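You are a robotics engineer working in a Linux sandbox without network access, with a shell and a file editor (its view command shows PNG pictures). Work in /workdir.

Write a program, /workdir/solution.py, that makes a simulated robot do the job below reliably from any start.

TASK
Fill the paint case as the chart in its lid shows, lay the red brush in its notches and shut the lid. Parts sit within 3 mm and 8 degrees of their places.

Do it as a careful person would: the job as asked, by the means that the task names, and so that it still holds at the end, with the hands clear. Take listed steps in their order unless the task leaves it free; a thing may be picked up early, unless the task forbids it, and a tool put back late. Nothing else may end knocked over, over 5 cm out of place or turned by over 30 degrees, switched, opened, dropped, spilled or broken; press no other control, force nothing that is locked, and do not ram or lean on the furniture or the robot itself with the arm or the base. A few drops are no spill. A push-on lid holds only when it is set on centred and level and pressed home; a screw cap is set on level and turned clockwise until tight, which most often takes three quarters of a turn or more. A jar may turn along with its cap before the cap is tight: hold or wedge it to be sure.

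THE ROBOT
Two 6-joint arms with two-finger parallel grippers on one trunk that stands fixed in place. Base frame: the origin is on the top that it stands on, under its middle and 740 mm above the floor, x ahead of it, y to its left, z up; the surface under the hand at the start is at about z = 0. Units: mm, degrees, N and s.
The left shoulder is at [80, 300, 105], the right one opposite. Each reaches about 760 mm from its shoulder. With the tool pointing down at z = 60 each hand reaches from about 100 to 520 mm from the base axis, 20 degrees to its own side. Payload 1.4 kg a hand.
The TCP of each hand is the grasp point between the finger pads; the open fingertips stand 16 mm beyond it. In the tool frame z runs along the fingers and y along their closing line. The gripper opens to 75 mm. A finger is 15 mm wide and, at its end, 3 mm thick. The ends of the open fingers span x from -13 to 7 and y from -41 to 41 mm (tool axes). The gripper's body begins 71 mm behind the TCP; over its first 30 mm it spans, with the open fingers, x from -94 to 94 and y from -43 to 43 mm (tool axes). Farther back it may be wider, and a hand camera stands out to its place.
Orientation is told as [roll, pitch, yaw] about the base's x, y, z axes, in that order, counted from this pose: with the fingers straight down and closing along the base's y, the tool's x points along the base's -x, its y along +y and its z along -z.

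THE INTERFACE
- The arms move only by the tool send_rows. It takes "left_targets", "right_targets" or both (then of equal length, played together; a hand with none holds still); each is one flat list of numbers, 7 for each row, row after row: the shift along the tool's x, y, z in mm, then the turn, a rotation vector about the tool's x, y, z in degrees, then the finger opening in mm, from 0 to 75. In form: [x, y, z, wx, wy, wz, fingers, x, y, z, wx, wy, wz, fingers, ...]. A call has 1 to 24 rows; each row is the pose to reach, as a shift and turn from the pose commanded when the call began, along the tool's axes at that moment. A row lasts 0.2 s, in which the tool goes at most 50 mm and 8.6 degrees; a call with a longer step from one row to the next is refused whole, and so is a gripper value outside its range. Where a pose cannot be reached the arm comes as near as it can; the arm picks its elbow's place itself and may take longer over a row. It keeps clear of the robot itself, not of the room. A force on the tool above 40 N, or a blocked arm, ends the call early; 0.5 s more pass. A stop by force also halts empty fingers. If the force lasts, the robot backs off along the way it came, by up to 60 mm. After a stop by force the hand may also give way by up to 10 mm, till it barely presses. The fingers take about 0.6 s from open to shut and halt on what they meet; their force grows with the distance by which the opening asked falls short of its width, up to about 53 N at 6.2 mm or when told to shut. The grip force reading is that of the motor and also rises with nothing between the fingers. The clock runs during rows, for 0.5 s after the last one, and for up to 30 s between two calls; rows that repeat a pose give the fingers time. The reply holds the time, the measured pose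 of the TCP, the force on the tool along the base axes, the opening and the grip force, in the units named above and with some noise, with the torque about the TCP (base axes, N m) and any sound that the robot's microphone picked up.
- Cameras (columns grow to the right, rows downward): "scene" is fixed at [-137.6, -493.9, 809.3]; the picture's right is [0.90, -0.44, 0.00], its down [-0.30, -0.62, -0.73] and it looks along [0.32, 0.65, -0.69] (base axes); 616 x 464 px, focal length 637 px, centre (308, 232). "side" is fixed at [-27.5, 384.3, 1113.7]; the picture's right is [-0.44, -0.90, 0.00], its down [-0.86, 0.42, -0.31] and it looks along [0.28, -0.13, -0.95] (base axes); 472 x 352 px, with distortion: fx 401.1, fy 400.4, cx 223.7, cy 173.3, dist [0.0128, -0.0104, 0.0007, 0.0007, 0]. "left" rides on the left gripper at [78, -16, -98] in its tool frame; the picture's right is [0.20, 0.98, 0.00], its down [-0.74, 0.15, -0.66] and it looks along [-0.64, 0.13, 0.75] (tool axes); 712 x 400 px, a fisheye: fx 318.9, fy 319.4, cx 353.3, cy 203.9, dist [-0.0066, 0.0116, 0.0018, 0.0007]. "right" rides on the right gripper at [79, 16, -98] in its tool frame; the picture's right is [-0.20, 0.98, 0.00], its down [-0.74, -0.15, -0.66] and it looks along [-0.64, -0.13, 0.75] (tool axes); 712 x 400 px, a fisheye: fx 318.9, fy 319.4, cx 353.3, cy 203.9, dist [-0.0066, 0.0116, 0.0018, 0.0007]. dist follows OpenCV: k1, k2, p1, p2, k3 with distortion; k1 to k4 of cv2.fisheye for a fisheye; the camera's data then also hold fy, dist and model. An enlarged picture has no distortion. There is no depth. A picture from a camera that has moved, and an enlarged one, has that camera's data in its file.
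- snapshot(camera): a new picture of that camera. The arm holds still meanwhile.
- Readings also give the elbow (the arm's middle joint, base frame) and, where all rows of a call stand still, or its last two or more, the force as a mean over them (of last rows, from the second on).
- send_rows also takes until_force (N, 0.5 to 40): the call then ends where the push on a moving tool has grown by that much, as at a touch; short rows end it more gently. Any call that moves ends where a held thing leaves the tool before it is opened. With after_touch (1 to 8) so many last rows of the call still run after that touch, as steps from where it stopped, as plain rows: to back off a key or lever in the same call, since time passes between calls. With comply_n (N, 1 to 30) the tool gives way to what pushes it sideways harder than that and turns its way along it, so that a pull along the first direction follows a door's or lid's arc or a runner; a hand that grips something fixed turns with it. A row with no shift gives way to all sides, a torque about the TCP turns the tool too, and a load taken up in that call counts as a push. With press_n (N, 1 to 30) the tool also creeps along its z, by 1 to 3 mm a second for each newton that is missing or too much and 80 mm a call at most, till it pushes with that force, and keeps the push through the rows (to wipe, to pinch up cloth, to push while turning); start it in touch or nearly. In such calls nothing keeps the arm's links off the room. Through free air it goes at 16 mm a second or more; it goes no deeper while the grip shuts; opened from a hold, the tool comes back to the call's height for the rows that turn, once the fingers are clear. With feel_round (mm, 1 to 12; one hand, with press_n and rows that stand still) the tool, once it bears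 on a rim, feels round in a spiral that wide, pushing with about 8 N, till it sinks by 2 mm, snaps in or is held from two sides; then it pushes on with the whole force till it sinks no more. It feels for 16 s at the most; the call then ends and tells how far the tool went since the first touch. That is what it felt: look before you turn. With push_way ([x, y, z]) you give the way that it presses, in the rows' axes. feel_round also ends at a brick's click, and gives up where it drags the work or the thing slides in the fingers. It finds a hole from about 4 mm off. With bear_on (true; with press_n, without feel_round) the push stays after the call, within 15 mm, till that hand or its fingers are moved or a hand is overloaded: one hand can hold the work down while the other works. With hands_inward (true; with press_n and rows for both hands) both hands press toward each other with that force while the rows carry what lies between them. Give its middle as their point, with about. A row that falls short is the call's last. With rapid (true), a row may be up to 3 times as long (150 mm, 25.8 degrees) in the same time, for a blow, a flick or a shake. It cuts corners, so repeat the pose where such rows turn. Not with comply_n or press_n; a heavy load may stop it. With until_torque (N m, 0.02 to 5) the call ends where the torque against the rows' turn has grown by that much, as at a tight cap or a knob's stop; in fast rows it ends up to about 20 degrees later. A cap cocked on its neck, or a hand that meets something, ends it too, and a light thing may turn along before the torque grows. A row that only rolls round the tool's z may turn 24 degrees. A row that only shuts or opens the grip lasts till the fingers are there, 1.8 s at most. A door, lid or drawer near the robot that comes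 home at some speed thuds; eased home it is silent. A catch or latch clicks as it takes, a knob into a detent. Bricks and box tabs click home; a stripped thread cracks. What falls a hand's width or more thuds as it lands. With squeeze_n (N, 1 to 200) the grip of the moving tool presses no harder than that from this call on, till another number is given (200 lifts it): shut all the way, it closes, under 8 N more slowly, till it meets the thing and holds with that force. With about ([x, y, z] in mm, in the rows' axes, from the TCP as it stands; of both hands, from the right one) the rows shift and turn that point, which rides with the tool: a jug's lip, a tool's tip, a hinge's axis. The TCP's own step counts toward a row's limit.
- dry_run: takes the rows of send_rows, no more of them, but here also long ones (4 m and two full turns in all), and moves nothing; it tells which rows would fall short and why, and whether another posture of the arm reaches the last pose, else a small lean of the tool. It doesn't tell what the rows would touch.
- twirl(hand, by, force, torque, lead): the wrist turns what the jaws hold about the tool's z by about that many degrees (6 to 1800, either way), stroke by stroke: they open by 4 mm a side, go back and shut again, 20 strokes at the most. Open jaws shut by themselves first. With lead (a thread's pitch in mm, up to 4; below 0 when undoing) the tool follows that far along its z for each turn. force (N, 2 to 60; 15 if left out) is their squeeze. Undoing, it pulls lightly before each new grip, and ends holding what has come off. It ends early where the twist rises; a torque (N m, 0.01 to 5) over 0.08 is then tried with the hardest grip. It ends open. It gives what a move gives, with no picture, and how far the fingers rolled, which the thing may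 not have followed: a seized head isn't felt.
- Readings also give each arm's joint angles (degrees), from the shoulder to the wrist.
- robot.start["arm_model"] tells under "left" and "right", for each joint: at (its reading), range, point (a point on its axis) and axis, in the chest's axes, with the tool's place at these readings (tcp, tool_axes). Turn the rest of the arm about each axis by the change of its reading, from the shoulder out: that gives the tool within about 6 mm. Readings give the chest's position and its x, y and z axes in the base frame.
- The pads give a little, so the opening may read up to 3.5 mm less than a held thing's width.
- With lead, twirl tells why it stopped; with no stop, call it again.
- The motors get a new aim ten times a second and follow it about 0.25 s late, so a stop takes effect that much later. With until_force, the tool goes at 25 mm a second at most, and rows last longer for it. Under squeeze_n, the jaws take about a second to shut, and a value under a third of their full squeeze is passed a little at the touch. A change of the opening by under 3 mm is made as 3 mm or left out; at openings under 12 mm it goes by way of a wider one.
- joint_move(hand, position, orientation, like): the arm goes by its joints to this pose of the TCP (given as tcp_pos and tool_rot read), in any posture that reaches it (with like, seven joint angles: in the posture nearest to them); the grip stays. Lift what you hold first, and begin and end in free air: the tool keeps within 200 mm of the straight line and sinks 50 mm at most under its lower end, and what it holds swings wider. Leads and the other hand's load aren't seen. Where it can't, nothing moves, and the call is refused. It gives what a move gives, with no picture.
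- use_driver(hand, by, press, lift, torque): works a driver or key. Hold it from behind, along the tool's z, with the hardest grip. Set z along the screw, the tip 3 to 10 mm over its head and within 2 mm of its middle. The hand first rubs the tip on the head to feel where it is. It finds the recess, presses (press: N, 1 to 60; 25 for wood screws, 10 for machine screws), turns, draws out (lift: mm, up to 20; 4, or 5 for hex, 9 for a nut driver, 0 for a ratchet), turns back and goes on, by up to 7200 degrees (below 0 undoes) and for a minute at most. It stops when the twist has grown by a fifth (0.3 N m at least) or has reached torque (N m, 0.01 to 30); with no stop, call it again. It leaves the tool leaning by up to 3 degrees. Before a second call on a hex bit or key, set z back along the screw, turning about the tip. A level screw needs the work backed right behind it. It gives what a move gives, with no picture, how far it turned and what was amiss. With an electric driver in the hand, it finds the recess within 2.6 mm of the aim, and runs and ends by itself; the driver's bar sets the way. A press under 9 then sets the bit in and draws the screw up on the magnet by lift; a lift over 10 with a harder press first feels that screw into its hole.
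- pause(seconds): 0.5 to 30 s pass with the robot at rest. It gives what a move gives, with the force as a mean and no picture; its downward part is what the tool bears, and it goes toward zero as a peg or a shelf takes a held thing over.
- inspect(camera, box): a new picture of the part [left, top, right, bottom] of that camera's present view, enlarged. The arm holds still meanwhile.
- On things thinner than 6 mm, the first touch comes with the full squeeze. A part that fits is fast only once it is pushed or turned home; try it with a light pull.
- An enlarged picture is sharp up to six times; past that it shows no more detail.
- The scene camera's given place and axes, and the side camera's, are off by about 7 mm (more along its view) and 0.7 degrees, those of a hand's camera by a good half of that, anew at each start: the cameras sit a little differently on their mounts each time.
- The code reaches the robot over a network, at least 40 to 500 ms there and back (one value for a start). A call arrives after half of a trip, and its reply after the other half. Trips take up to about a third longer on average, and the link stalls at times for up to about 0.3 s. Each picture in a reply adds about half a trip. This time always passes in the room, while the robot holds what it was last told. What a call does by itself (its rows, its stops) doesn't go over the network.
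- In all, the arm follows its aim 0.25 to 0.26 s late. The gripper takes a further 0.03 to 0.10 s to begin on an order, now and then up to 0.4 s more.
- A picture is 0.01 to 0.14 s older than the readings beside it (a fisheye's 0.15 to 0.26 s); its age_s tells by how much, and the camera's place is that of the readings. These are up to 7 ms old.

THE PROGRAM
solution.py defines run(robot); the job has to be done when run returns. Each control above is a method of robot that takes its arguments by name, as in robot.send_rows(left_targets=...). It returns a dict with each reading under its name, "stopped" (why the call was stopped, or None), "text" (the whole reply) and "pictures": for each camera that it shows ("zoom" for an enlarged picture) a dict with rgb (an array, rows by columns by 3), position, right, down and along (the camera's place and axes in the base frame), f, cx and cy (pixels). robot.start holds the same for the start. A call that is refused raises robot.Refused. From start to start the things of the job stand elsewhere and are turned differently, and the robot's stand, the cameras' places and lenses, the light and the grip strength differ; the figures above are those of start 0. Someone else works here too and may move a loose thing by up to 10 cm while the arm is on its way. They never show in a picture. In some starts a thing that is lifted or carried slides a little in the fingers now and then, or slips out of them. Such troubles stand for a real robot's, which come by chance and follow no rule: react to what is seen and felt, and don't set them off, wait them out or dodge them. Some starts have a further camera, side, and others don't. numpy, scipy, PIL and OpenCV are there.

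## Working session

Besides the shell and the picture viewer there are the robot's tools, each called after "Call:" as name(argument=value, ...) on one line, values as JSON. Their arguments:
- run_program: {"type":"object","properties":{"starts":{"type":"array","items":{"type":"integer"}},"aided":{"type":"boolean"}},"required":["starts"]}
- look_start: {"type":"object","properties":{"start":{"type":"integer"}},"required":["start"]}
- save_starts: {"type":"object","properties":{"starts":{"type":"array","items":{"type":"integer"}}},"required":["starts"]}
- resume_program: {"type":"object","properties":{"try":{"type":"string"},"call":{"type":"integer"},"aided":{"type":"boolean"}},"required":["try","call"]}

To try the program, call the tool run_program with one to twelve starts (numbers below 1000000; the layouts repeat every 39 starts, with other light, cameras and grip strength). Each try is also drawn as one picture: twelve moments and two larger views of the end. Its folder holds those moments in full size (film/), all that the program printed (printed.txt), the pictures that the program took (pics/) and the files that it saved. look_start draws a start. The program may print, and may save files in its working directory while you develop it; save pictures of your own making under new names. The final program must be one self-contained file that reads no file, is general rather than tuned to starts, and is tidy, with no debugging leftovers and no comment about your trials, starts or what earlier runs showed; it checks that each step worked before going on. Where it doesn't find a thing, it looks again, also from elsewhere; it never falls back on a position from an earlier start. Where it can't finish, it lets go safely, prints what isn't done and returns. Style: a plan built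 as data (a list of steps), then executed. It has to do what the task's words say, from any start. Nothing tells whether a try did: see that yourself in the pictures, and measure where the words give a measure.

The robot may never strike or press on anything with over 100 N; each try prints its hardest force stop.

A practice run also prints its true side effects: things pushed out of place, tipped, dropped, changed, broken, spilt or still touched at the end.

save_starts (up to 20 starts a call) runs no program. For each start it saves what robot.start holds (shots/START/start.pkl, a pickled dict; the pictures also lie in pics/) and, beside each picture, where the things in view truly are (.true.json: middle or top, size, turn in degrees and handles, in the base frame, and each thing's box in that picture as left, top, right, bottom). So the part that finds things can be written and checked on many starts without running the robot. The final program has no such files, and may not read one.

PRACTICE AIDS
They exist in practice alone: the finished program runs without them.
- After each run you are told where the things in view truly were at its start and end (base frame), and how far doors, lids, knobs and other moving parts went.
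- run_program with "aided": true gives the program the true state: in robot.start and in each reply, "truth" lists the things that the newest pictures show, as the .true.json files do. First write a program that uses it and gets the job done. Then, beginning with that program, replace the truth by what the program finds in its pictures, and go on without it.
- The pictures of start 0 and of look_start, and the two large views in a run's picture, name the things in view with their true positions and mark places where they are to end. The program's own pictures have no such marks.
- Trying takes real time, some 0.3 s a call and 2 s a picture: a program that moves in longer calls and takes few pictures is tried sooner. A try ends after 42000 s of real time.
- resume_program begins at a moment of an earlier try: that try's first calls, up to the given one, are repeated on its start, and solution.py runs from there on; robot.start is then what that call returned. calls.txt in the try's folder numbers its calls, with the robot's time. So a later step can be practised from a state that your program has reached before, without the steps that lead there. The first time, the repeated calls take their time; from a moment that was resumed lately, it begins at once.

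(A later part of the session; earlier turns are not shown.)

```bash
cd /workdir && ls . src dev runs && wc -l src/*.py dev/*.py
```

```text
.:
dev
pics
runs
shots
solution.py
src
start0
view

dev:
base.py
build.sh
casefit0.py
exp_common.py
exp_data.py
exp_lid.py
feas.py
fit6.pkl
gridview.py
kin0.py
mont.py
plot_layouts.py
summ.py

runs:
002_start1
004_start14
005_start14
006_start14
007_start12
008_start14
009_start6

src:
10_geometry.py
20_space.py
30_picture.py
  275 src/10_geometry.py
  136 src/20_space.py
  139 src/30_picture.py
   46 dev/base.py
   48 dev/casefit0.py
   30 dev/exp_common.py
   42 dev/exp_data.py
   19 dev/exp_lid.py
   49 dev/feas.py
   27 dev/gridview.py
   24 dev/kin0.py
   13 dev/mont.py
   28 dev/plot_layouts.py
   20 dev/summ.py
  896 total
```

```bash
cd /workdir && cat src/10_geometry.py src/20_space.py
```

```text
import itertools
from dataclasses import dataclass, field

import cv2
import numpy as np
from scipy import ndimage
from scipy.optimize import least_squares, linear_sum_assignment
from scipy.spatial.transform import Rotation

# ---------------------------------------------------------------------------
# Frames
# ---------------------------------------------------------------------------

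TOOL_DOWN = np.diag([-1.0, 1.0, -1.0])


def rot(axis, degrees):
    """Rotation matrices about a base axis (0, 1, 2); degrees may be an array."""
    a = np.radians(np.asarray(degrees, float))
    i, j = (axis + 1) % 3, (axis + 2) % 3
    m = np.zeros(a.shape + (3, 3))
    m[..., axis, axis] = 1
    m[..., i, i] = m[..., j, j] = np.cos(a)
    m[..., j, i] = np.sin(a)
    m[..., i, j] = -np.sin(a)
    return m


def frame(r=np.eye(3), p=(0, 0, 0)):
    r, p = np.asarray(r, float), np.asarray(p, float)
    t = np.zeros(np.broadcast_shapes(r.shape[:-2], p.shape[:-1]) + (4, 4))
    t[..., :3, :3], t[..., :3, 3], t[..., 3, 3] = r, p, 1
    return t


def shift(x=0.0, y=0.0, z=0.0):
    return frame(p=(x, y, z))


def flat(x, y, yaw, z=0.0):
    return frame(rot(2, yaw), (x, y, z))


def inv(t):
    r = np.swapaxes(t[..., :3, :3], -1, -2)
    return frame(r, -(r @ t[..., :3, 3:])[..., 0])


def apply(t, points):
    return np.asarray(points, float) @ np.swapaxes(t[..., :3, :3], -1, -2) + (
        t[:3, 3] if t.ndim == 2 else t[..., None, :3, 3])


def to_vector(t):
    """Shift (mm) and rotation vector (degrees) of a frame."""
    return np.concatenate([t[..., :3, 3], Rotation.from_matrix(t[..., :3, :3]).as_rotvec(degrees=True)], -1)


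def from_vector(v):
    v = np.asarray(v, float)
    return frame(Rotation.from_rotvec(v[..., 3:], degrees=True).as_matrix(), v[..., :3])


def between(a, b, fractions):
    return a @ from_vector(np.outer(fractions, to_vector(inv(a) @ b)))


def yaw_of(t):
    return np.degrees(np.arctan2(t[..., 1, 0], t[..., 0, 0]))


def tilt_of(t):
    return np.degrees(np.arccos(np.clip(t[..., 2, 2], -1, 1)))


def level(t, z=0.0):
    return flat(t[0, 3], t[1, 3], yaw_of(t), z)


def wrap(degrees, period=360.0):
    return (degrees + period / 2) % period - period / 2


def norm(v):
    return np.linalg.norm(v, axis=-1)


def unit(v):
    return v / np.maximum(norm(v), 1e-9)[..., None]


def line(a, b, step):
    a, b = np.asarray(a, float), np.asarray(b, float)
    return np.linspace(a, b, max(2, int(np.ceil(norm(b - a) / step)) + 1))


def grid(*axes):
    return np.stack(np.meshgrid(*axes, indexing="ij"), -1).reshape(-1, len(axes)).astype(float)


# ---------------------------------------------------------------------------
# The things of the job (mm). The case's x runs along its hinge, its y toward it.
# ---------------------------------------------------------------------------

PAN = np.array([24.0, 36.0, 15.0])
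CASE_HALF = (122.0, 80.0)
RIM_Z, TRAY_Z, FLOOR_Z = 12.0, 10.0, 4.0
WELL_HALF = (12.5, 18.5)
WELLS = [(35.0 * (column - 2.5), y) for y in (43.0, -13.0) for column in range(6)]
NOTCH_X, NOTCH_Y, NOTCH_TOP = 40.0, -56.0, 18.0
HINGE = (0.0, 82.0, 12.0)
LID_LENGTH, LID_THICK, LID_OPEN = 162.0, 24.0, 112.0
LEAFLET_HALF, LEAFLET_SLANT, LEAFLET_LEAN, LEAFLET_DEPTH = 210.0, 297.0, 27.0, 193.0


def lid_frame(case, angle):
    """Origin on the hinge; shut, the lid lies along -y and above z = 0."""
    return case @ frame(rot(0, -angle), HINGE)


# ---------------------------------------------------------------------------
# The arms
# ---------------------------------------------------------------------------

SIDE = {"left": 1.0, "right": -1.0}
UPPER_ARM, FOREARM, WRIST_LINK = 264.0, (245.0, 60.0), 74.0
WRIST_IN_TOOL = np.array([-44.0, 0.0, -166.3])
FLANGE = np.array([[0.0, 0.0, 1.0], [0.0, 1.0, 0.0], [-1.0, 0.0, 0.0]])
JOINT_LOW = np.array([-140.0, -80.0, 14.0, -88.0, -88.0, -118.0])
JOINT_HIGH = np.array([140.0, 118.0, 175.0, 88.0, 88.0, 118.0])
TIP_Z, TIP_FRONT, TIP_BACK = 16.0, 6.5, -4.5


def arm_base(side):
    return np.array([60.0, 300.0 * SIDE[side], 105.0])


def joints_of(side, tool):
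    """Joint angles (swing, shoulder, elbow, wrist pitch, wrist yaw, roll) for tool frames."""
    r = tool[..., :3, :3]
    w = tool[..., :3, 3] + r @ WRIST_IN_TOOL - arm_base(side)
    swing = np.degrees(np.arctan2(w[..., 1], w[..., 0]))
    m = rot(2, -swing) @ r @ FLANGE.T
    yaw = np.degrees(np.arcsin(np.clip(m[..., 1, 0], -1, 1)))
    pitch = np.degrees(np.arctan2(-m[..., 2, 0], m[..., 0, 0]))
    m = rot(2, -yaw) @ rot(1, -pitch) @ m
    roll = np.degrees(np.arctan2(m[..., 2, 1], m[..., 1, 1]))
    out = np.hypot(w[..., 0], w[..., 1]) - 20 - WRIST_LINK * np.cos(np.radians(pitch))
    up = w[..., 2] + WRIST_LINK * np.sin(np.radians(pitch))
    span = np.hypot(out, up)
    cosine = (UPPER_ARM ** 2 + span ** 2 - np.hypot(*FOREARM) ** 2) / (2 * UPPER_ARM * span)
    shoulder = np.arctan2(out, up) - np.arccos(np.clip(cosine, -1, 1))
    fore = np.degrees(np.arctan2(UPPER_ARM * np.cos(shoulder) - up, out - UPPER_ARM * np.sin(shoulder))
                      + np.arctan2(FOREARM[1], FOREARM[0]))
    shoulder = np.degrees(shoulder)
    elbow = fore - shoulder + 90 - 300 * np.maximum(cosine - 1, 0)
    return np.stack([swing, shoulder, elbow, pitch - fore, yaw, roll], -1)


def links_of(side, q):
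    """Frames of the upper arm, the forearm, the wrist and the tool."""
    upper = frame(rot(2, q[..., 0]), arm_base(side)) @ frame(rot(1, q[..., 1]), (20, 0, 0))
    fore = upper @ frame(rot(1, q[..., 2] - 90), (0, 0, UPPER_ARM))
    wrist = fore @ frame(rot(1, q[..., 3]), (FOREARM[0], 0, FOREARM[1]))
    tool = wrist @ frame(rot(2, q[..., 4]) @ rot(0, q[..., 5]) @ FLANGE, (WRIST_LINK, 0, 0))
    return upper, fore, wrist, tool @ shift(*-WRIST_IN_TOOL)


def joint_room(q):
    return np.minimum(q - JOINT_LOW, JOINT_HIGH - q).min(-1)


def balls(points, radius):
    points = np.asarray(points, float).reshape(-1, 3)
    return np.column_stack([points, np.full(len(points), float(radius))])


LINK_BALLS = (
    balls(line((0, 0, 90), (0, 0, UPPER_ARM), 45), 44),
    np.vstack([balls((0, 0, 40), 50), balls(line((50, 0, 60), (200, 0, 60), 40), 38),
               balls((FOREARM[0], 0, FOREARM[1]), 50)]),
    np.vstack([balls([(45, 0, 0), (74, 0, 0)], 40), balls([(72, 0, 50), (72, 0, 78)], 43)]),
)
# A finger's sections: z, its front and back x, and its thickness there.
FINGER = np.array([(16, 6.5, -4.5, 3), (6, 7, -13, 4), (-4, 8, -22, 5), (-15, 10, -33, 7), (-27, 11, -50, 11),
                   (-37, 13, -72, 15), (-45, 14, -96, 20), (-58, 15, -96, 26), (-70, 15, -96, 26)], float)
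FINGER_POINTS = np.vstack([line((front, y, z), (back, y, z), 6 if z > 0 else 22)
                           for z, front, back, thick in FINGER for y in ((0, thick) if z > -20 else (thick,))])


def hand_balls(side, opening):
    fingers = [(FINGER_POINTS + (0, opening / 2, 0)) * (1, s, 1) for s in (1, -1)]
    camera = np.array([86.0, -17.0 * SIDE[side], -106.0])
    return np.vstack([
        balls(fingers, 0),
        balls(grid((-82, -44, -6), (-32, 0, 32), (-68,)), 15),
        balls((-84, 0, -88), 20),
        balls(line((-44, 0, -85), (-44, 0, -160), 25), 32),
        balls(line((0, camera[1] / 3, -108), camera, 18), 9),
        balls(camera, 21),
    ])


def arm_balls(side, q, opening, load=None):
    """Centres and radii of balls that enclose the arm; load is more balls in the tool frame."""
    hand = hand_balls(side, opening)
    parts = LINK_BALLS + (hand if load is None else np.vstack([hand, load]),)
    centres = [apply(t, part[:, :3]) for t, part in zip(links_of(side, q), parts)]
    return np.concatenate(centres, -2), np.concatenate([part[:, 3] for part in parts])


# ---------------------------------------------------------------------------
# Obstacles
# ---------------------------------------------------------------------------

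@dataclass
class Box:
    pose: np.ndarray
    half: np.ndarray
    pad: float = 0.0

    def distance(self, points):
        d = np.abs(apply(inv(self.pose), points)) - self.half
        return norm(np.maximum(d, 0)) + np.minimum(d.max(-1), 0) - self.pad


@dataclass
class Rod:
    a: np.ndarray
    b: np.ndarray
    radius: float

    def distance(self, points):
        axis = np.subtract(self.b, self.a)
        along = np.clip((points - self.a) @ axis / (axis @ axis), 0, 1)
        return norm(points - self.a - along[..., None] * axis) - self.radius


def block(pose, low, high, pad=0.0):
    low, high = np.array(low, float), np.array(high, float)
    return Box(pose @ shift(*(low + high) / 2), (high - low) / 2, pad)


def pan_block(pose, pad=0.0):
    return block(pose, PAN * (-0.5, -0.5, 0), PAN * (0.5, 0.5, 1), pad)


def case_blocks(case):
    x, y = CASE_HALF
    return [block(case, (-x, -39, 0), (x, y, TRAY_Z)), block(case, (-x, -y, 0), (x, -39, FLOOR_Z)),
            block(case, (-x, -y, 0), (x, 7 - y, RIM_Z)), block(case, (-x, y - 7, 0), (x, y, RIM_Z)),
            block(case, (-x, -y, 0), (7 - x, y, RIM_Z)), block(case, (x - 7, -y, 0), (x, y, RIM_Z))]


def notch_blocks(case):
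    return [block(case, (x - 4, -73, 0), (x + 4, -39, NOTCH_TOP)) for x in (-NOTCH_X, NOTCH_X)]


def lid_blocks(case, angle):
    lid = lid_frame(case, angle)
    return [block(lid, (-CASE_HALF[0], -LID_LENGTH, 0), (CASE_HALF[0], 0, LID_THICK)),
            block(lid, (-20, -LID_LENGTH - 10, 2), (20, -LID_LENGTH, 20))]


def leaflet_blocks(foot, pad):
    """foot lies in the middle of the sheet's lower edge, with y pointing to its back."""
    sheet = foot @ frame(rot(0, -LEAFLET_LEAN))
    return [block(sheet, (-LEAFLET_HALF, 0, 0), (LEAFLET_HALF, 40, LEAFLET_SLANT), pad),
            block(foot, (-LEAFLET_HALF, 90, 0), (LEAFLET_HALF, LEAFLET_DEPTH, 170), pad),
            block(foot, (-LEAFLET_HALF, 10, 0), (LEAFLET_HALF, LEAFLET_DEPTH, 12), pad)]


TRUNK = [Rod((0, 0, -20), (0, 0, 8), 52), Rod((0, 0, 30), (0, 0, 70), 38), Rod((0, 0, 90), (-190, 0, 635), 20)] + [
    Rod((60, y, 0), (70, y, 105), 46) for y in (-300, 300)] + [
    block(flat(60, y, 0), (-40, -102, 0), (40, 102, 6)) for y in (-300, 300)]


class Space:
    """The room that one arm has among a set of obstacles, and ways through it."""

    LOW = 45.0
    TRAVEL_GAP = 12.0
    WEIGHTS = np.array([6.0, 1.0, 1.0, 2.0, 3.0, 3.0])

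    def __init__(self, side, obstacles, opening, load=None, other=None):
        self.side, self.opening, self.load, self.other = side, opening, load, other
        self.low = [o for o in obstacles if self._top(o) < self.LOW]
        self.tall = [o for o in obstacles if self._top(o) >= self.LOW]

    @staticmethod
    def _top(o):
        if isinstance(o, Box):
            return o.pose[2, 3] + np.abs(o.pose[2, :3]) @ o.half + o.pad
        return max(o.a[2], o.b[2]) + o.radius

    def gaps(self, tools):
        """Clearance (mm, 30 at most) for each tool frame; -99 where the joints don't reach."""
        tools = np.asarray(tools).reshape(-1, 4, 4)
        q = joints_of(self.side, tools)
        reached = joint_room(q) > 1.5
        result = np.full(len(tools), -99.0)
        if not reached.any():
            return result
        centres, radii = arm_balls(self.side, q[reached], self.opening, self.load)
        lever = norm(centres - apply(tools[reached], [(0, 0, TIP_Z)]))
        radii = radii + 0.045 * np.clip(lever - 20, 0, 300)
        gap = np.minimum(centres[..., 2] - radii, 30.0)
        low = centres[..., 2] - radii < self.LOW + 30
        gap[low] = np.minimum(gap[low], self._distance(self.low, centres[low]) - radii[low])
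        gap = np.minimum(gap, self._distance(self.tall, centres) - radii)
        outer = len(LINK_BALLS[0]) + len(LINK_BALLS[1]) - 1
        gap[:, outer:] = np.minimum(gap[:, outer:], self._distance(TRUNK, centres[:, outer:]) - radii[:, outer:])
        own = Rod(arm_base(self.side), arm_base(self.side) + (0, 0, 60), 50)
        gap[:, outer:] = np.minimum(gap[:, outer:], own.distance(centres[:, outer:]) - radii[:, outer:])
        if self.other is not None:
            near = self.other[0][norm(self.other[0][:, :2] - arm_base(self.side)[:2]) < 900]
            sizes = self.other[1][norm(self.other[0][:, :2] - arm_base(self.side)[:2]) < 900]
            squared = (centres ** 2).sum(-1)[..., None] + (near ** 2).sum(-1) - 2 * centres @ near.T
            gap = np.minimum(gap, (np.sqrt(np.maximum(squared, 0)) - sizes).min(-1) - radii)
        result[reached] = gap.min(-1)
        return result

    @staticmethod
    def _distance(obstacles, points):
        d = np.full(points.shape[:-1], 999.0)
        for o in obstacles:
            d = np.minimum(d, o.distance(points))
        return d

    def coordinates(self, tool):
        """Bearing, radius and height about the arm's base; heading off the bearing, pitch and lean."""
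        x, y = tool[:2, 3] - arm_base(self.side)[:2]
        bearing = np.degrees(np.arctan2(y, x))
        lean, pitch, yaw = Rotation.from_matrix(tool[:3, :3] @ TOOL_DOWN).as_euler("xyz", degrees=True)
        return np.array([bearing, np.hypot(x, y), tool[2, 3], wrap(yaw - bearing), pitch, lean])

    def tools(self, c):
        c = np.asarray(c, float)
        bearing = np.radians(c[..., 0])
        x, y = arm_base(self.side)[:2]
        place = np.stack([x + c[..., 1] * np.cos(bearing), y + c[..., 1] * np.sin(bearing), c[..., 2]], -1)
        return frame(rot(2, c[..., 0] + c[..., 3]) @ rot(1, c[..., 4]) @ rot(0, c[..., 5]) @ TOOL_DOWN, place)

    def length(self, a, b):
        return norm((b - a) * self.WEIGHTS)

    def steps(self, a, b, step=10.0):
        return np.linspace(a, b, int(self.length(a, b) / step) + 2)

    def way(self, start, goal, rng):
        """Tool frames of a clear way from start to goal, or None. A loaded hand keeps its tilt and stays low."""
        ends = np.array([self.coordinates(start), self.coordinates(goal)])
        end_gaps = np.minimum(self.gaps(np.array([start, goal])), self.TRAVEL_GAP) - 1.0
        if end_gaps[1] < -8:
            return None

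        def free(c):
            need = np.minimum(self.TRAVEL_GAP, (end_gaps + 0.06 * self.length(c[:, None], ends)).min(-1))
            if end_gaps[0] < -50:
                need = np.where(self.length(c, ends[0]) < 30, -100, np.maximum(need, 0))
            return self.gaps(self.tools(c)) >= need

        def clear(a, b):
            return free(self.steps(a, b)).all()

        corners = [ends[0], ends[1]] if clear(*ends) else self._search(ends, free, rng)
        if corners is None:
            return None
        for _ in range(30 if len(corners) > 2 else 0):
            dense = np.vstack([self.steps(a, b, 30)[:-1] for a, b in zip(corners, corners[1:])] + [corners[-1]])
            owner = np.concatenate([[k] * (len(self.steps(a, b, 30)) - 1)
                                    for k, (a, b) in enumerate(zip(corners, corners[1:]))] + [[len(corners) - 1]])
            i, j = sorted(rng.integers(len(dense), size=2))
            if owner[j] > owner[i] and clear(dense[i], dense[j]):
                corners = corners[:owner[i] + 1] + [dense[i], dense[j]] + corners[owner[j] + 1:]
        return self.tools(np.vstack([self.steps(a, b, 15)[1:] for a, b in zip(corners, corners[1:])]))

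    def _search(self, ends, free, rng):
        """Grow a tree from either end until the two meet."""
        trees = [[(ends[0], None)], [(ends[1], None)]]

        def grow(tree, target):
            k = int(np.argmin(self.length(np.array([c for c, _ in tree]), target)))
            steps = self.steps(tree[k][0], target)
            ok = free(steps)
            n = len(ok) if ok.all() else int(np.argmin(ok))
            for c in [*steps[6:n - 1:8], *(steps[n - 1:n] if n > 1 else [])]:
                tree.append((c, k))
                k = len(tree) - 1
            return k, ok.all()

        def branch(tree, k):
            return [] if k is None else branch(tree, tree[k][1]) + [tree[k][0]]

        low, high = ends.min(0), ends.max(0)
        for attempt in range(400):
            width = min(1.0, 0.25 + attempt / 80)
            loose = width if self.load is None else max(0.0, width - 0.6)
            below = np.array([25, 60 + 200 * width, 0, 60 * width, 45 * loose, 30 * loose])
            above = np.array([25, 120 * width, 30 + 200 * (width if self.load is None else width ** 2),
                              60 * width, 15 * loose, 30 * loose])
            targets = rng.uniform(np.maximum(low - below, (-150, 110, 0, -125, -70, -70)), high + above, (12, 6))
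            targets = targets[free(targets)]
            if len(targets):
                first = attempt % 2
                i, _ = grow(trees[first], targets[0])
                j, met = grow(trees[1 - first], trees[first][i][0])
                if met:
                    corners = branch(trees[first], i) + branch(trees[1 - first], j)[::-1]
                    return corners[::-1] if first else corners
        return None
```

```bash
cd /workdir && cat src/30_picture.py dev/exp_common.py dev/build.sh dev/summ.py dev/base.py dev/mont.py
```

```text
# ---------------------------------------------------------------------------
# Pictures and edge fitting
# ---------------------------------------------------------------------------

class Picture:
    """An image with its lens; pose is the camera's frame (x right, y down, z along the view)."""

    def __init__(self, data):
        self.rgb = np.asarray(data["rgb"], np.float32)
        self.size = np.array(self.rgb.shape[1::-1])
        self.focal = np.array([data["f"], data.get("fy", data["f"])], float)
        self.centre = np.array([data["cx"], data["cy"]], float) - 0.5
        self.model, self.dist = data.get("model"), data.get("dist")
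        axes = np.column_stack([data["right"], data["down"], data["along"]])
        self.pose = frame(Rotation.from_matrix(axes).as_matrix(), data["position"])
        self.hidden = np.zeros(self.rgb.shape[:2], np.uint8)

    def project(self, points):
        """Pixels of points given in the camera's frame; points behind it land far outside."""
        depth = points[..., 2:]
        xy = points[..., :2] / np.maximum(depth, 1e-3)
        r = norm(xy)[..., None] + 1e-9
        if self.model == "fisheye":
            a = np.arctan(r)
            xy = xy / r * a * (1 + sum(k * a ** (2 * n + 2) for n, k in enumerate(self.dist)))
            depth = np.where(a < 1.13, depth, -1)
        elif self.model == "radial":
            r = np.minimum(r, 1.0)
            xy = xy * (1 + self.dist[0] * r ** 2 + self.dist[1] * r ** 4)
        return np.where(depth > 1, np.clip(xy * self.focal + self.centre, -2e4, 2e4), -2e4)

    def pixels(self, points):
        return self.project(apply(inv(self.pose), points))

    def rays(self, pixels):
        """Directions in the camera's frame."""
        xy = (np.asarray(pixels, float) - self.centre) / self.focal
        if self.model == "fisheye":
            r = norm(xy)[..., None] + 1e-9
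            a = r
            for _ in range(4):
                a = r / (1 + sum(k * a ** (2 * n + 2) for n, k in enumerate(self.dist)))
            xy = xy / r * np.tan(np.minimum(a, 1.5))
        return np.concatenate([xy, np.ones(xy.shape[:-1] + (1,))], -1)

    def on_plane(self, pixels, z):
        d = self.rays(pixels) @ self.pose[:3, :3].T
        return self.pose[:3, 3] + d * ((z - self.pose[2, 3]) / np.minimum(d[..., 2:], -1e-3))

    def shows(self, pixels, border=2, hidden=None):
        inside = ((pixels >= border) & (pixels < self.size - 1 - border)).all(-1)
        at = np.where(inside[..., None], pixels, 0).astype(int)
        return inside & ((self.hidden if hidden is None else hidden)[at[..., 1], at[..., 0]] == 0)

    def sample(self, pixels, image=None):
        image = self.rgb if image is None else image
        at = np.asarray(pixels, np.float32).reshape(-1, 2)
        rows = -(-len(at) // 1024)
        padded = np.zeros((max(rows, 1) * 1024, 2), np.float32)
        padded[:len(at)] = at
        values = cv2.remap(image, padded.reshape(-1, 1024, 2), None, cv2.INTER_LINEAR, borderMode=cv2.BORDER_REPLICATE)
        return values.reshape((-1,) + image.shape[2:])[:len(at)].reshape(np.shape(pixels)[:-1] + image.shape[2:])

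    def cover(self, mask, points, grow=0):
        """Paint the outline of a convex body, given by points in the camera's frame, into the mask."""
        pixels = self.project(points[points[:, 2] > 12])
        pixels = pixels[(np.abs(pixels) < 1.9e4).all(1)]
        if len(pixels) > 2:
            hull = cv2.convexHull(np.round(pixels).astype(np.int32))
            cv2.fillConvexPoly(mask, hull, 1)
            if grow:
                cv2.polylines(mask, [hull], True, 1, 2 * int(np.ceil(grow)))


def edge_points(a, b, outward, step):
    """Rows of point, direction and outward direction along a straight edge, short of its ends."""
    a, b = np.asarray(a, float), np.asarray(b, float)
    count = max(2, int(round(norm(b - a) / step)))
    points = a + np.outer((np.arange(count) + 1.0) / (count + 1), b - a)
    return np.hstack([points, np.tile(np.r_[unit(b - a), outward], (count, 1))])


def rectangle_edges(x, y, half, z, step, sign=1):
    rows = []
    for s in (-1, 1):
        rows.append(edge_points((x + s * half[0], y - half[1], z), (x + s * half[0], y + half[1], z), (s * sign, 0, 0), step))
        rows.append(edge_points((x - half[0], y + s * half[1], z), (x + half[0], y + s * half[1], z), (0, s * sign, 0), step))
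    return np.vstack(rows)


def edge_normals(picture, pose, edges):
    """Pixels of edge points under a pose (thing to camera), and unit normals there that point outward."""
    at = picture.project(apply(pose, edges[:, :3]))
    along = unit(picture.project(apply(pose, edges[:, :3] + 0.3 * edges[:, 3:6])) - at)
    outward = picture.project(apply(pose, edges[:, :3] + 0.3 * edges[:, 6:9])) - at
    normal = np.column_stack([-along[:, 1], along[:, 0]])
    return at, normal * np.sign((normal * outward).sum(1))[:, None]


def profiles(picture, at, normal, reach, image):
    """Values across each edge point, half a pixel apart, averaged a little along the edge."""
    offsets = np.arange(-np.ceil(reach) - 2, np.ceil(reach) + 2.1, 0.5)
    along = normal[:, ::-1] * (1, -1)
    across = at[:, None] + offsets[:, None] * normal[:, None]
    return offsets, sum(picture.sample(across + k * along[:, None], image) for k in (-1.5, 0, 1.5)) / 3


def best_step(offsets, strength, reach):
    """Where the strength peaks along each profile, nearer peaks preferred, and how strong it is there."""
    peak = (strength[:, 1:-1] >= strength[:, :-2]) & (strength[:, 1:-1] > strength[:, 2:])
    near = np.exp(-0.5 * (offsets[1:-1] / reach) ** 2) * (np.abs(offsets[1:-1]) <= reach + 0.5)
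    score = np.where(peak, strength[:, 1:-1] * near, 0)
    k, rows = score.argmax(1) + 1, np.arange(len(strength))
    left, middle, right = strength[rows, k - 1], strength[rows, k], strength[rows, k + 1]
    nudge = 0.5 * (left - right) / np.minimum(left - 2 * middle + right, -1e-6)
    return offsets[k] + 0.5 * np.clip(nudge, -1, 1), np.where(score.max(1) > 0, middle, 0)


def falling_edges(picture, at, normal, reach, image):
    """Offsets to where the image darkens outward, with a weight for each."""
    offsets, values = profiles(picture, at, normal, reach, image)
    fall = -ndimage.gaussian_filter1d(values, 2.0, axis=1, order=1)
    found, strength = best_step(offsets, fall, reach)
    return found, np.clip(strength / (0.022 * values.max(1) + 0.3) - 0.7, 0, 1)


def adjust(picture, pose, points, targets, normal, weight, scale, prior, stiffness):
    """Move the pose (thing to camera) so that the points fall on their edges, held lightly to the prior."""
    probes = from_vector(np.eye(6) * 0.01)
    for _ in range(4):
        miss = ((picture.project(apply(pose, points)) - targets) * normal).sum(1)
        slopes = (((picture.project(apply(pose @ probes, points)) - targets) * normal).sum(2) - miss).T / 0.01
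        w = weight / (1 + (miss / scale) ** 2) ** 2 / scale ** 2
        information = slopes.T @ (slopes * w[:, None]) + np.diag(stiffness)
        pull = slopes.T @ (w * miss) + stiffness * to_vector(inv(prior) @ pose)
        pose = pose @ from_vector(-np.linalg.solve(information, pull))
    return pose, ((picture.project(apply(pose, points)) - targets) * normal).sum(1), information

import pickle, time
class X:
    def __init__(s,robot):
        s.robot=robot;s.r=robot.start;s.log=[];s.cmd={h:s.pose(h) for h in SIDE};s.w={h:s.r[h+'_width'] for h in SIDE}
    def pose(s,h):
        a=s.r[h+'_tool_rot'];return frame(rot(2,a[2])@rot(1,a[1])@rot(0,a[0])@TOOL_DOWN,s.r[h+'_tcp_pos'])
    def go(s,h,Ts,w=None,hold=0,mm=30,deg=6,**kw):
        if w is not None:s.w[h]=min(75,w)
        Ts=[Ts] if np.ndim(Ts)==2 else Ts
        path=[];a=s.cmd[h]
        for T in Ts:
            v=to_vector(inv(a)@T);n=max(1,int(np.ceil(max(norm(v[:3])/mm,norm(v[3:])/deg))))
            path+=list(between(a,T,np.arange(1,n+1)/n));a=T
        path+=[a]*hold
        for i in range(0,len(path),24):
            v=to_vector(inv(s.cmd[h])@np.array(path[i:i+24]))
            s.r=s.robot.send_rows(**{h+'_targets':np.column_stack([v,np.full(len(v),min(75,s.w[h]))]).ravel().tolist()},**kw)
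            s.cmd[h]=path[i:i+24][-1]
            if s.r['stopped']:
                print('STOP',s.r['stopped']);s.cmd[h]=s.pose(h);break
        return s.r
    def pic(s,cam,box,tag=''):
        p=s.robot.inspect(camera=cam,box=box)['pictures']['zoom']
        s.log.append(dict(tag=tag,cam=cam,pic=p,r={k:v for k,v in s.r.items() if k not in('pictures','text','arm_model')},cmd=dict(s.cmd)));return p
    def save(s): pickle.dump(s.log,open('log.pkl','wb'))
def tool(p,yaw=0,pitch=0,lean=0): return frame(rot(2,yaw)@rot(1,pitch)@rot(0,lean)@TOOL_DOWN,p)
def at_tip(p,yaw=0,pitch=0,lean=0): return tool(p,yaw,pitch,lean)@shift(-1,0,-16)
def thing(r,name): return [t for t in r['truth'] if t['name']==name]
np.set_printoptions(precision=2,suppress=True,linewidth=160)
#!/bin/bash
cd /workdir
if [ -n "$1" ]; then cat ${SRC:-src/*.py} dev/exp_common.py "$@" > solution.py; else cat src/*.py > solution.py; fi
import json,pickle,numpy as np
from PIL import Image, ImageDraw
def truth(n):
    T={}
    for c in ['scene','side','left','right']:
        try: d=json.load(open(f'/workdir/shots/{n}/pics/000_{c}.true.json'))
        except: continue
        for t in d['things']:
            T[(t['name'],tuple(t['centre']))]=t
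    return list(T.values())
if __name__=='__main__':
  for n in range(39):
    s=pickle.load(open(f'shots/{n}/start.pkl','rb'))
    T=truth(n)
    print('==',n,list(s['pictures']),s['pictures']['scene']['position'],s['pictures']['scene']['rgb'].shape, s['left_tcp_pos'])
    for t in T:
        if t['name']!='paint pan':
            print('   ',{k:v for k,v in t.items() if k not in('box','tilt','moves')})
    P=[t for t in T if t['name']=='paint pan']
    print('    pans',len(P),set(tuple(t['size']) for t in P),[(int(t['centre'][0]),int(t['centre'][1]),int(t['centre'][2])) for t in P])
import numpy as np
from scipy.spatial.transform import Rotation as Rot
R0=np.diag([-1.,1,-1])
SIDE={'left':1,'right':-1}
def Rm(rpy): return Rot.from_euler('xyz',rpy,degrees=True).as_matrix()@R0
def rpy(R): return Rot.from_matrix(R@R0).as_euler('xyz',degrees=True)
def Rz(a): return Rot.from_euler('z',a,degrees=True).as_matrix()
def Ry(a): return Rot.from_euler('y',a,degrees=True).as_matrix()
def Rx(a): return Rot.from_euler('x',a,degrees=True).as_matrix()
def T_(R,p):
    T=np.eye(4);T[:3,:3]=R;T[:3,3]=p;return T
E0=np.array([[0,0,1.],[0,1,0],[-1,0,0]])
def fk(h,q):
    s=-SIDE[h]
    R=Rz(s*q[0]);p=np.array([60,300*SIDE[h],105.])+R@[20,0,0]
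    R=R@Ry(q[1]);p=p+R@[0,0,264]
    R=R@Ry(q[3]-90);p=p+R@[245,0,60]
    R=R@Ry(q[4]);p=p+R@[74,0,0]
    R=R@Rz(-s*(q[5]-90))@Rx(s*q[6]);p=p+R@[166.3,0,-44]
    return T_(R@E0,p)
def ik(h,T):
    s=-SIDE[h];R=T[:3,:3]
    W=T[:3,3]-166.3*R[:,2]-44*R[:,0]-[60,300*SIDE[h],105.]
    a=np.degrees(np.arctan2(W[1],W[0]));L=Rz(-a)@R@E0.T
    yaw=np.degrees(np.arcsin(L[1,0]));b=np.degrees(np.arctan2(-L[2,0],L[0,0]))
    M=Rz(-yaw)@Ry(-b)@L;roll=np.degrees(np.arctan2(M[2,1],M[1,1]))
    r=np.hypot(W[0],W[1])-20-74*np.cos(np.radians(b));z=W[2]+74*np.sin(np.radians(b))
    d=np.hypot(r,z);l2=np.hypot(245,60)
    c1=(264**2+d*d-l2*l2)/(2*264*d)
    if abs(c1)>1: return None
    q2=np.degrees(np.arctan2(r,z)-np.arccos(c1))
    er,ez=r-264*np.sin(np.radians(q2)),z-264*np.cos(np.radians(q2))
    f=np.degrees(np.arctan2(-ez,er)+np.arctan2(60,245))
    return np.array([s*a,q2,0,f-q2+90,b-f,90-s*yaw,s*roll])
def pose(r,h): return T_(Rm(r[h+'_tool_rot']),r[h+'_tcp_pos'])
def tool(p,yaw=0,pitch=0,roll=0): return T_(Rm([roll,pitch,yaw]),p)
def loadpic(p):
    import json,cv2
    c=json.load(open(p+'.json'))
    c={k:(np.array(v) if isinstance(v,list) else v) for k,v in c.items()}
    c['rgb']=cv2.imread(p+'.png')[...,::-1].copy();return c
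def proj(c,P):
    d=P-c['position'];z=d@c['along'];return np.stack([c['cx']+c['f']*(d@c['right'])/z,c['cy']+c['f']*(d@c['down'])/z],-1)
def ray(c,uv):
    uv=np.asarray(uv,float)
    return ((uv[...,0:1]-c['cx'])/c['f'])*c['right']+((uv[...,1:2]-c['cy'])/c['f'])*c['down']+c['along']
import sys
from PIL import Image, ImageDraw
def mont(files,out,cols=3,w=640,rot=()):
    ims=[Image.open(f).convert('RGB') for f in files]
    ims=[i.rotate(180) if k in rot else i for k,i in enumerate(ims)]
    ims=[i.resize((w,int(i.size[1]*w/i.size[0])),Image.LANCZOS) for i in ims]
    h=max(i.size[1] for i in ims);rows=(len(ims)+cols-1)//cols
    M=Image.new('RGB',(w*cols,h*rows))
    for k,i in enumerate(ims):
        ImageDraw.Draw(i).text((4,4),'/'.join(files[k].split('/')[-3:]),fill='red');M.paste(i,((k%cols)*w,(k//cols)*h))
    M.save(out)
if __name__=='__main__':
    mont(sys.argv[3:],'/workdir/view/m.png',int(sys.argv[1]),int(sys.argv[2]))
```

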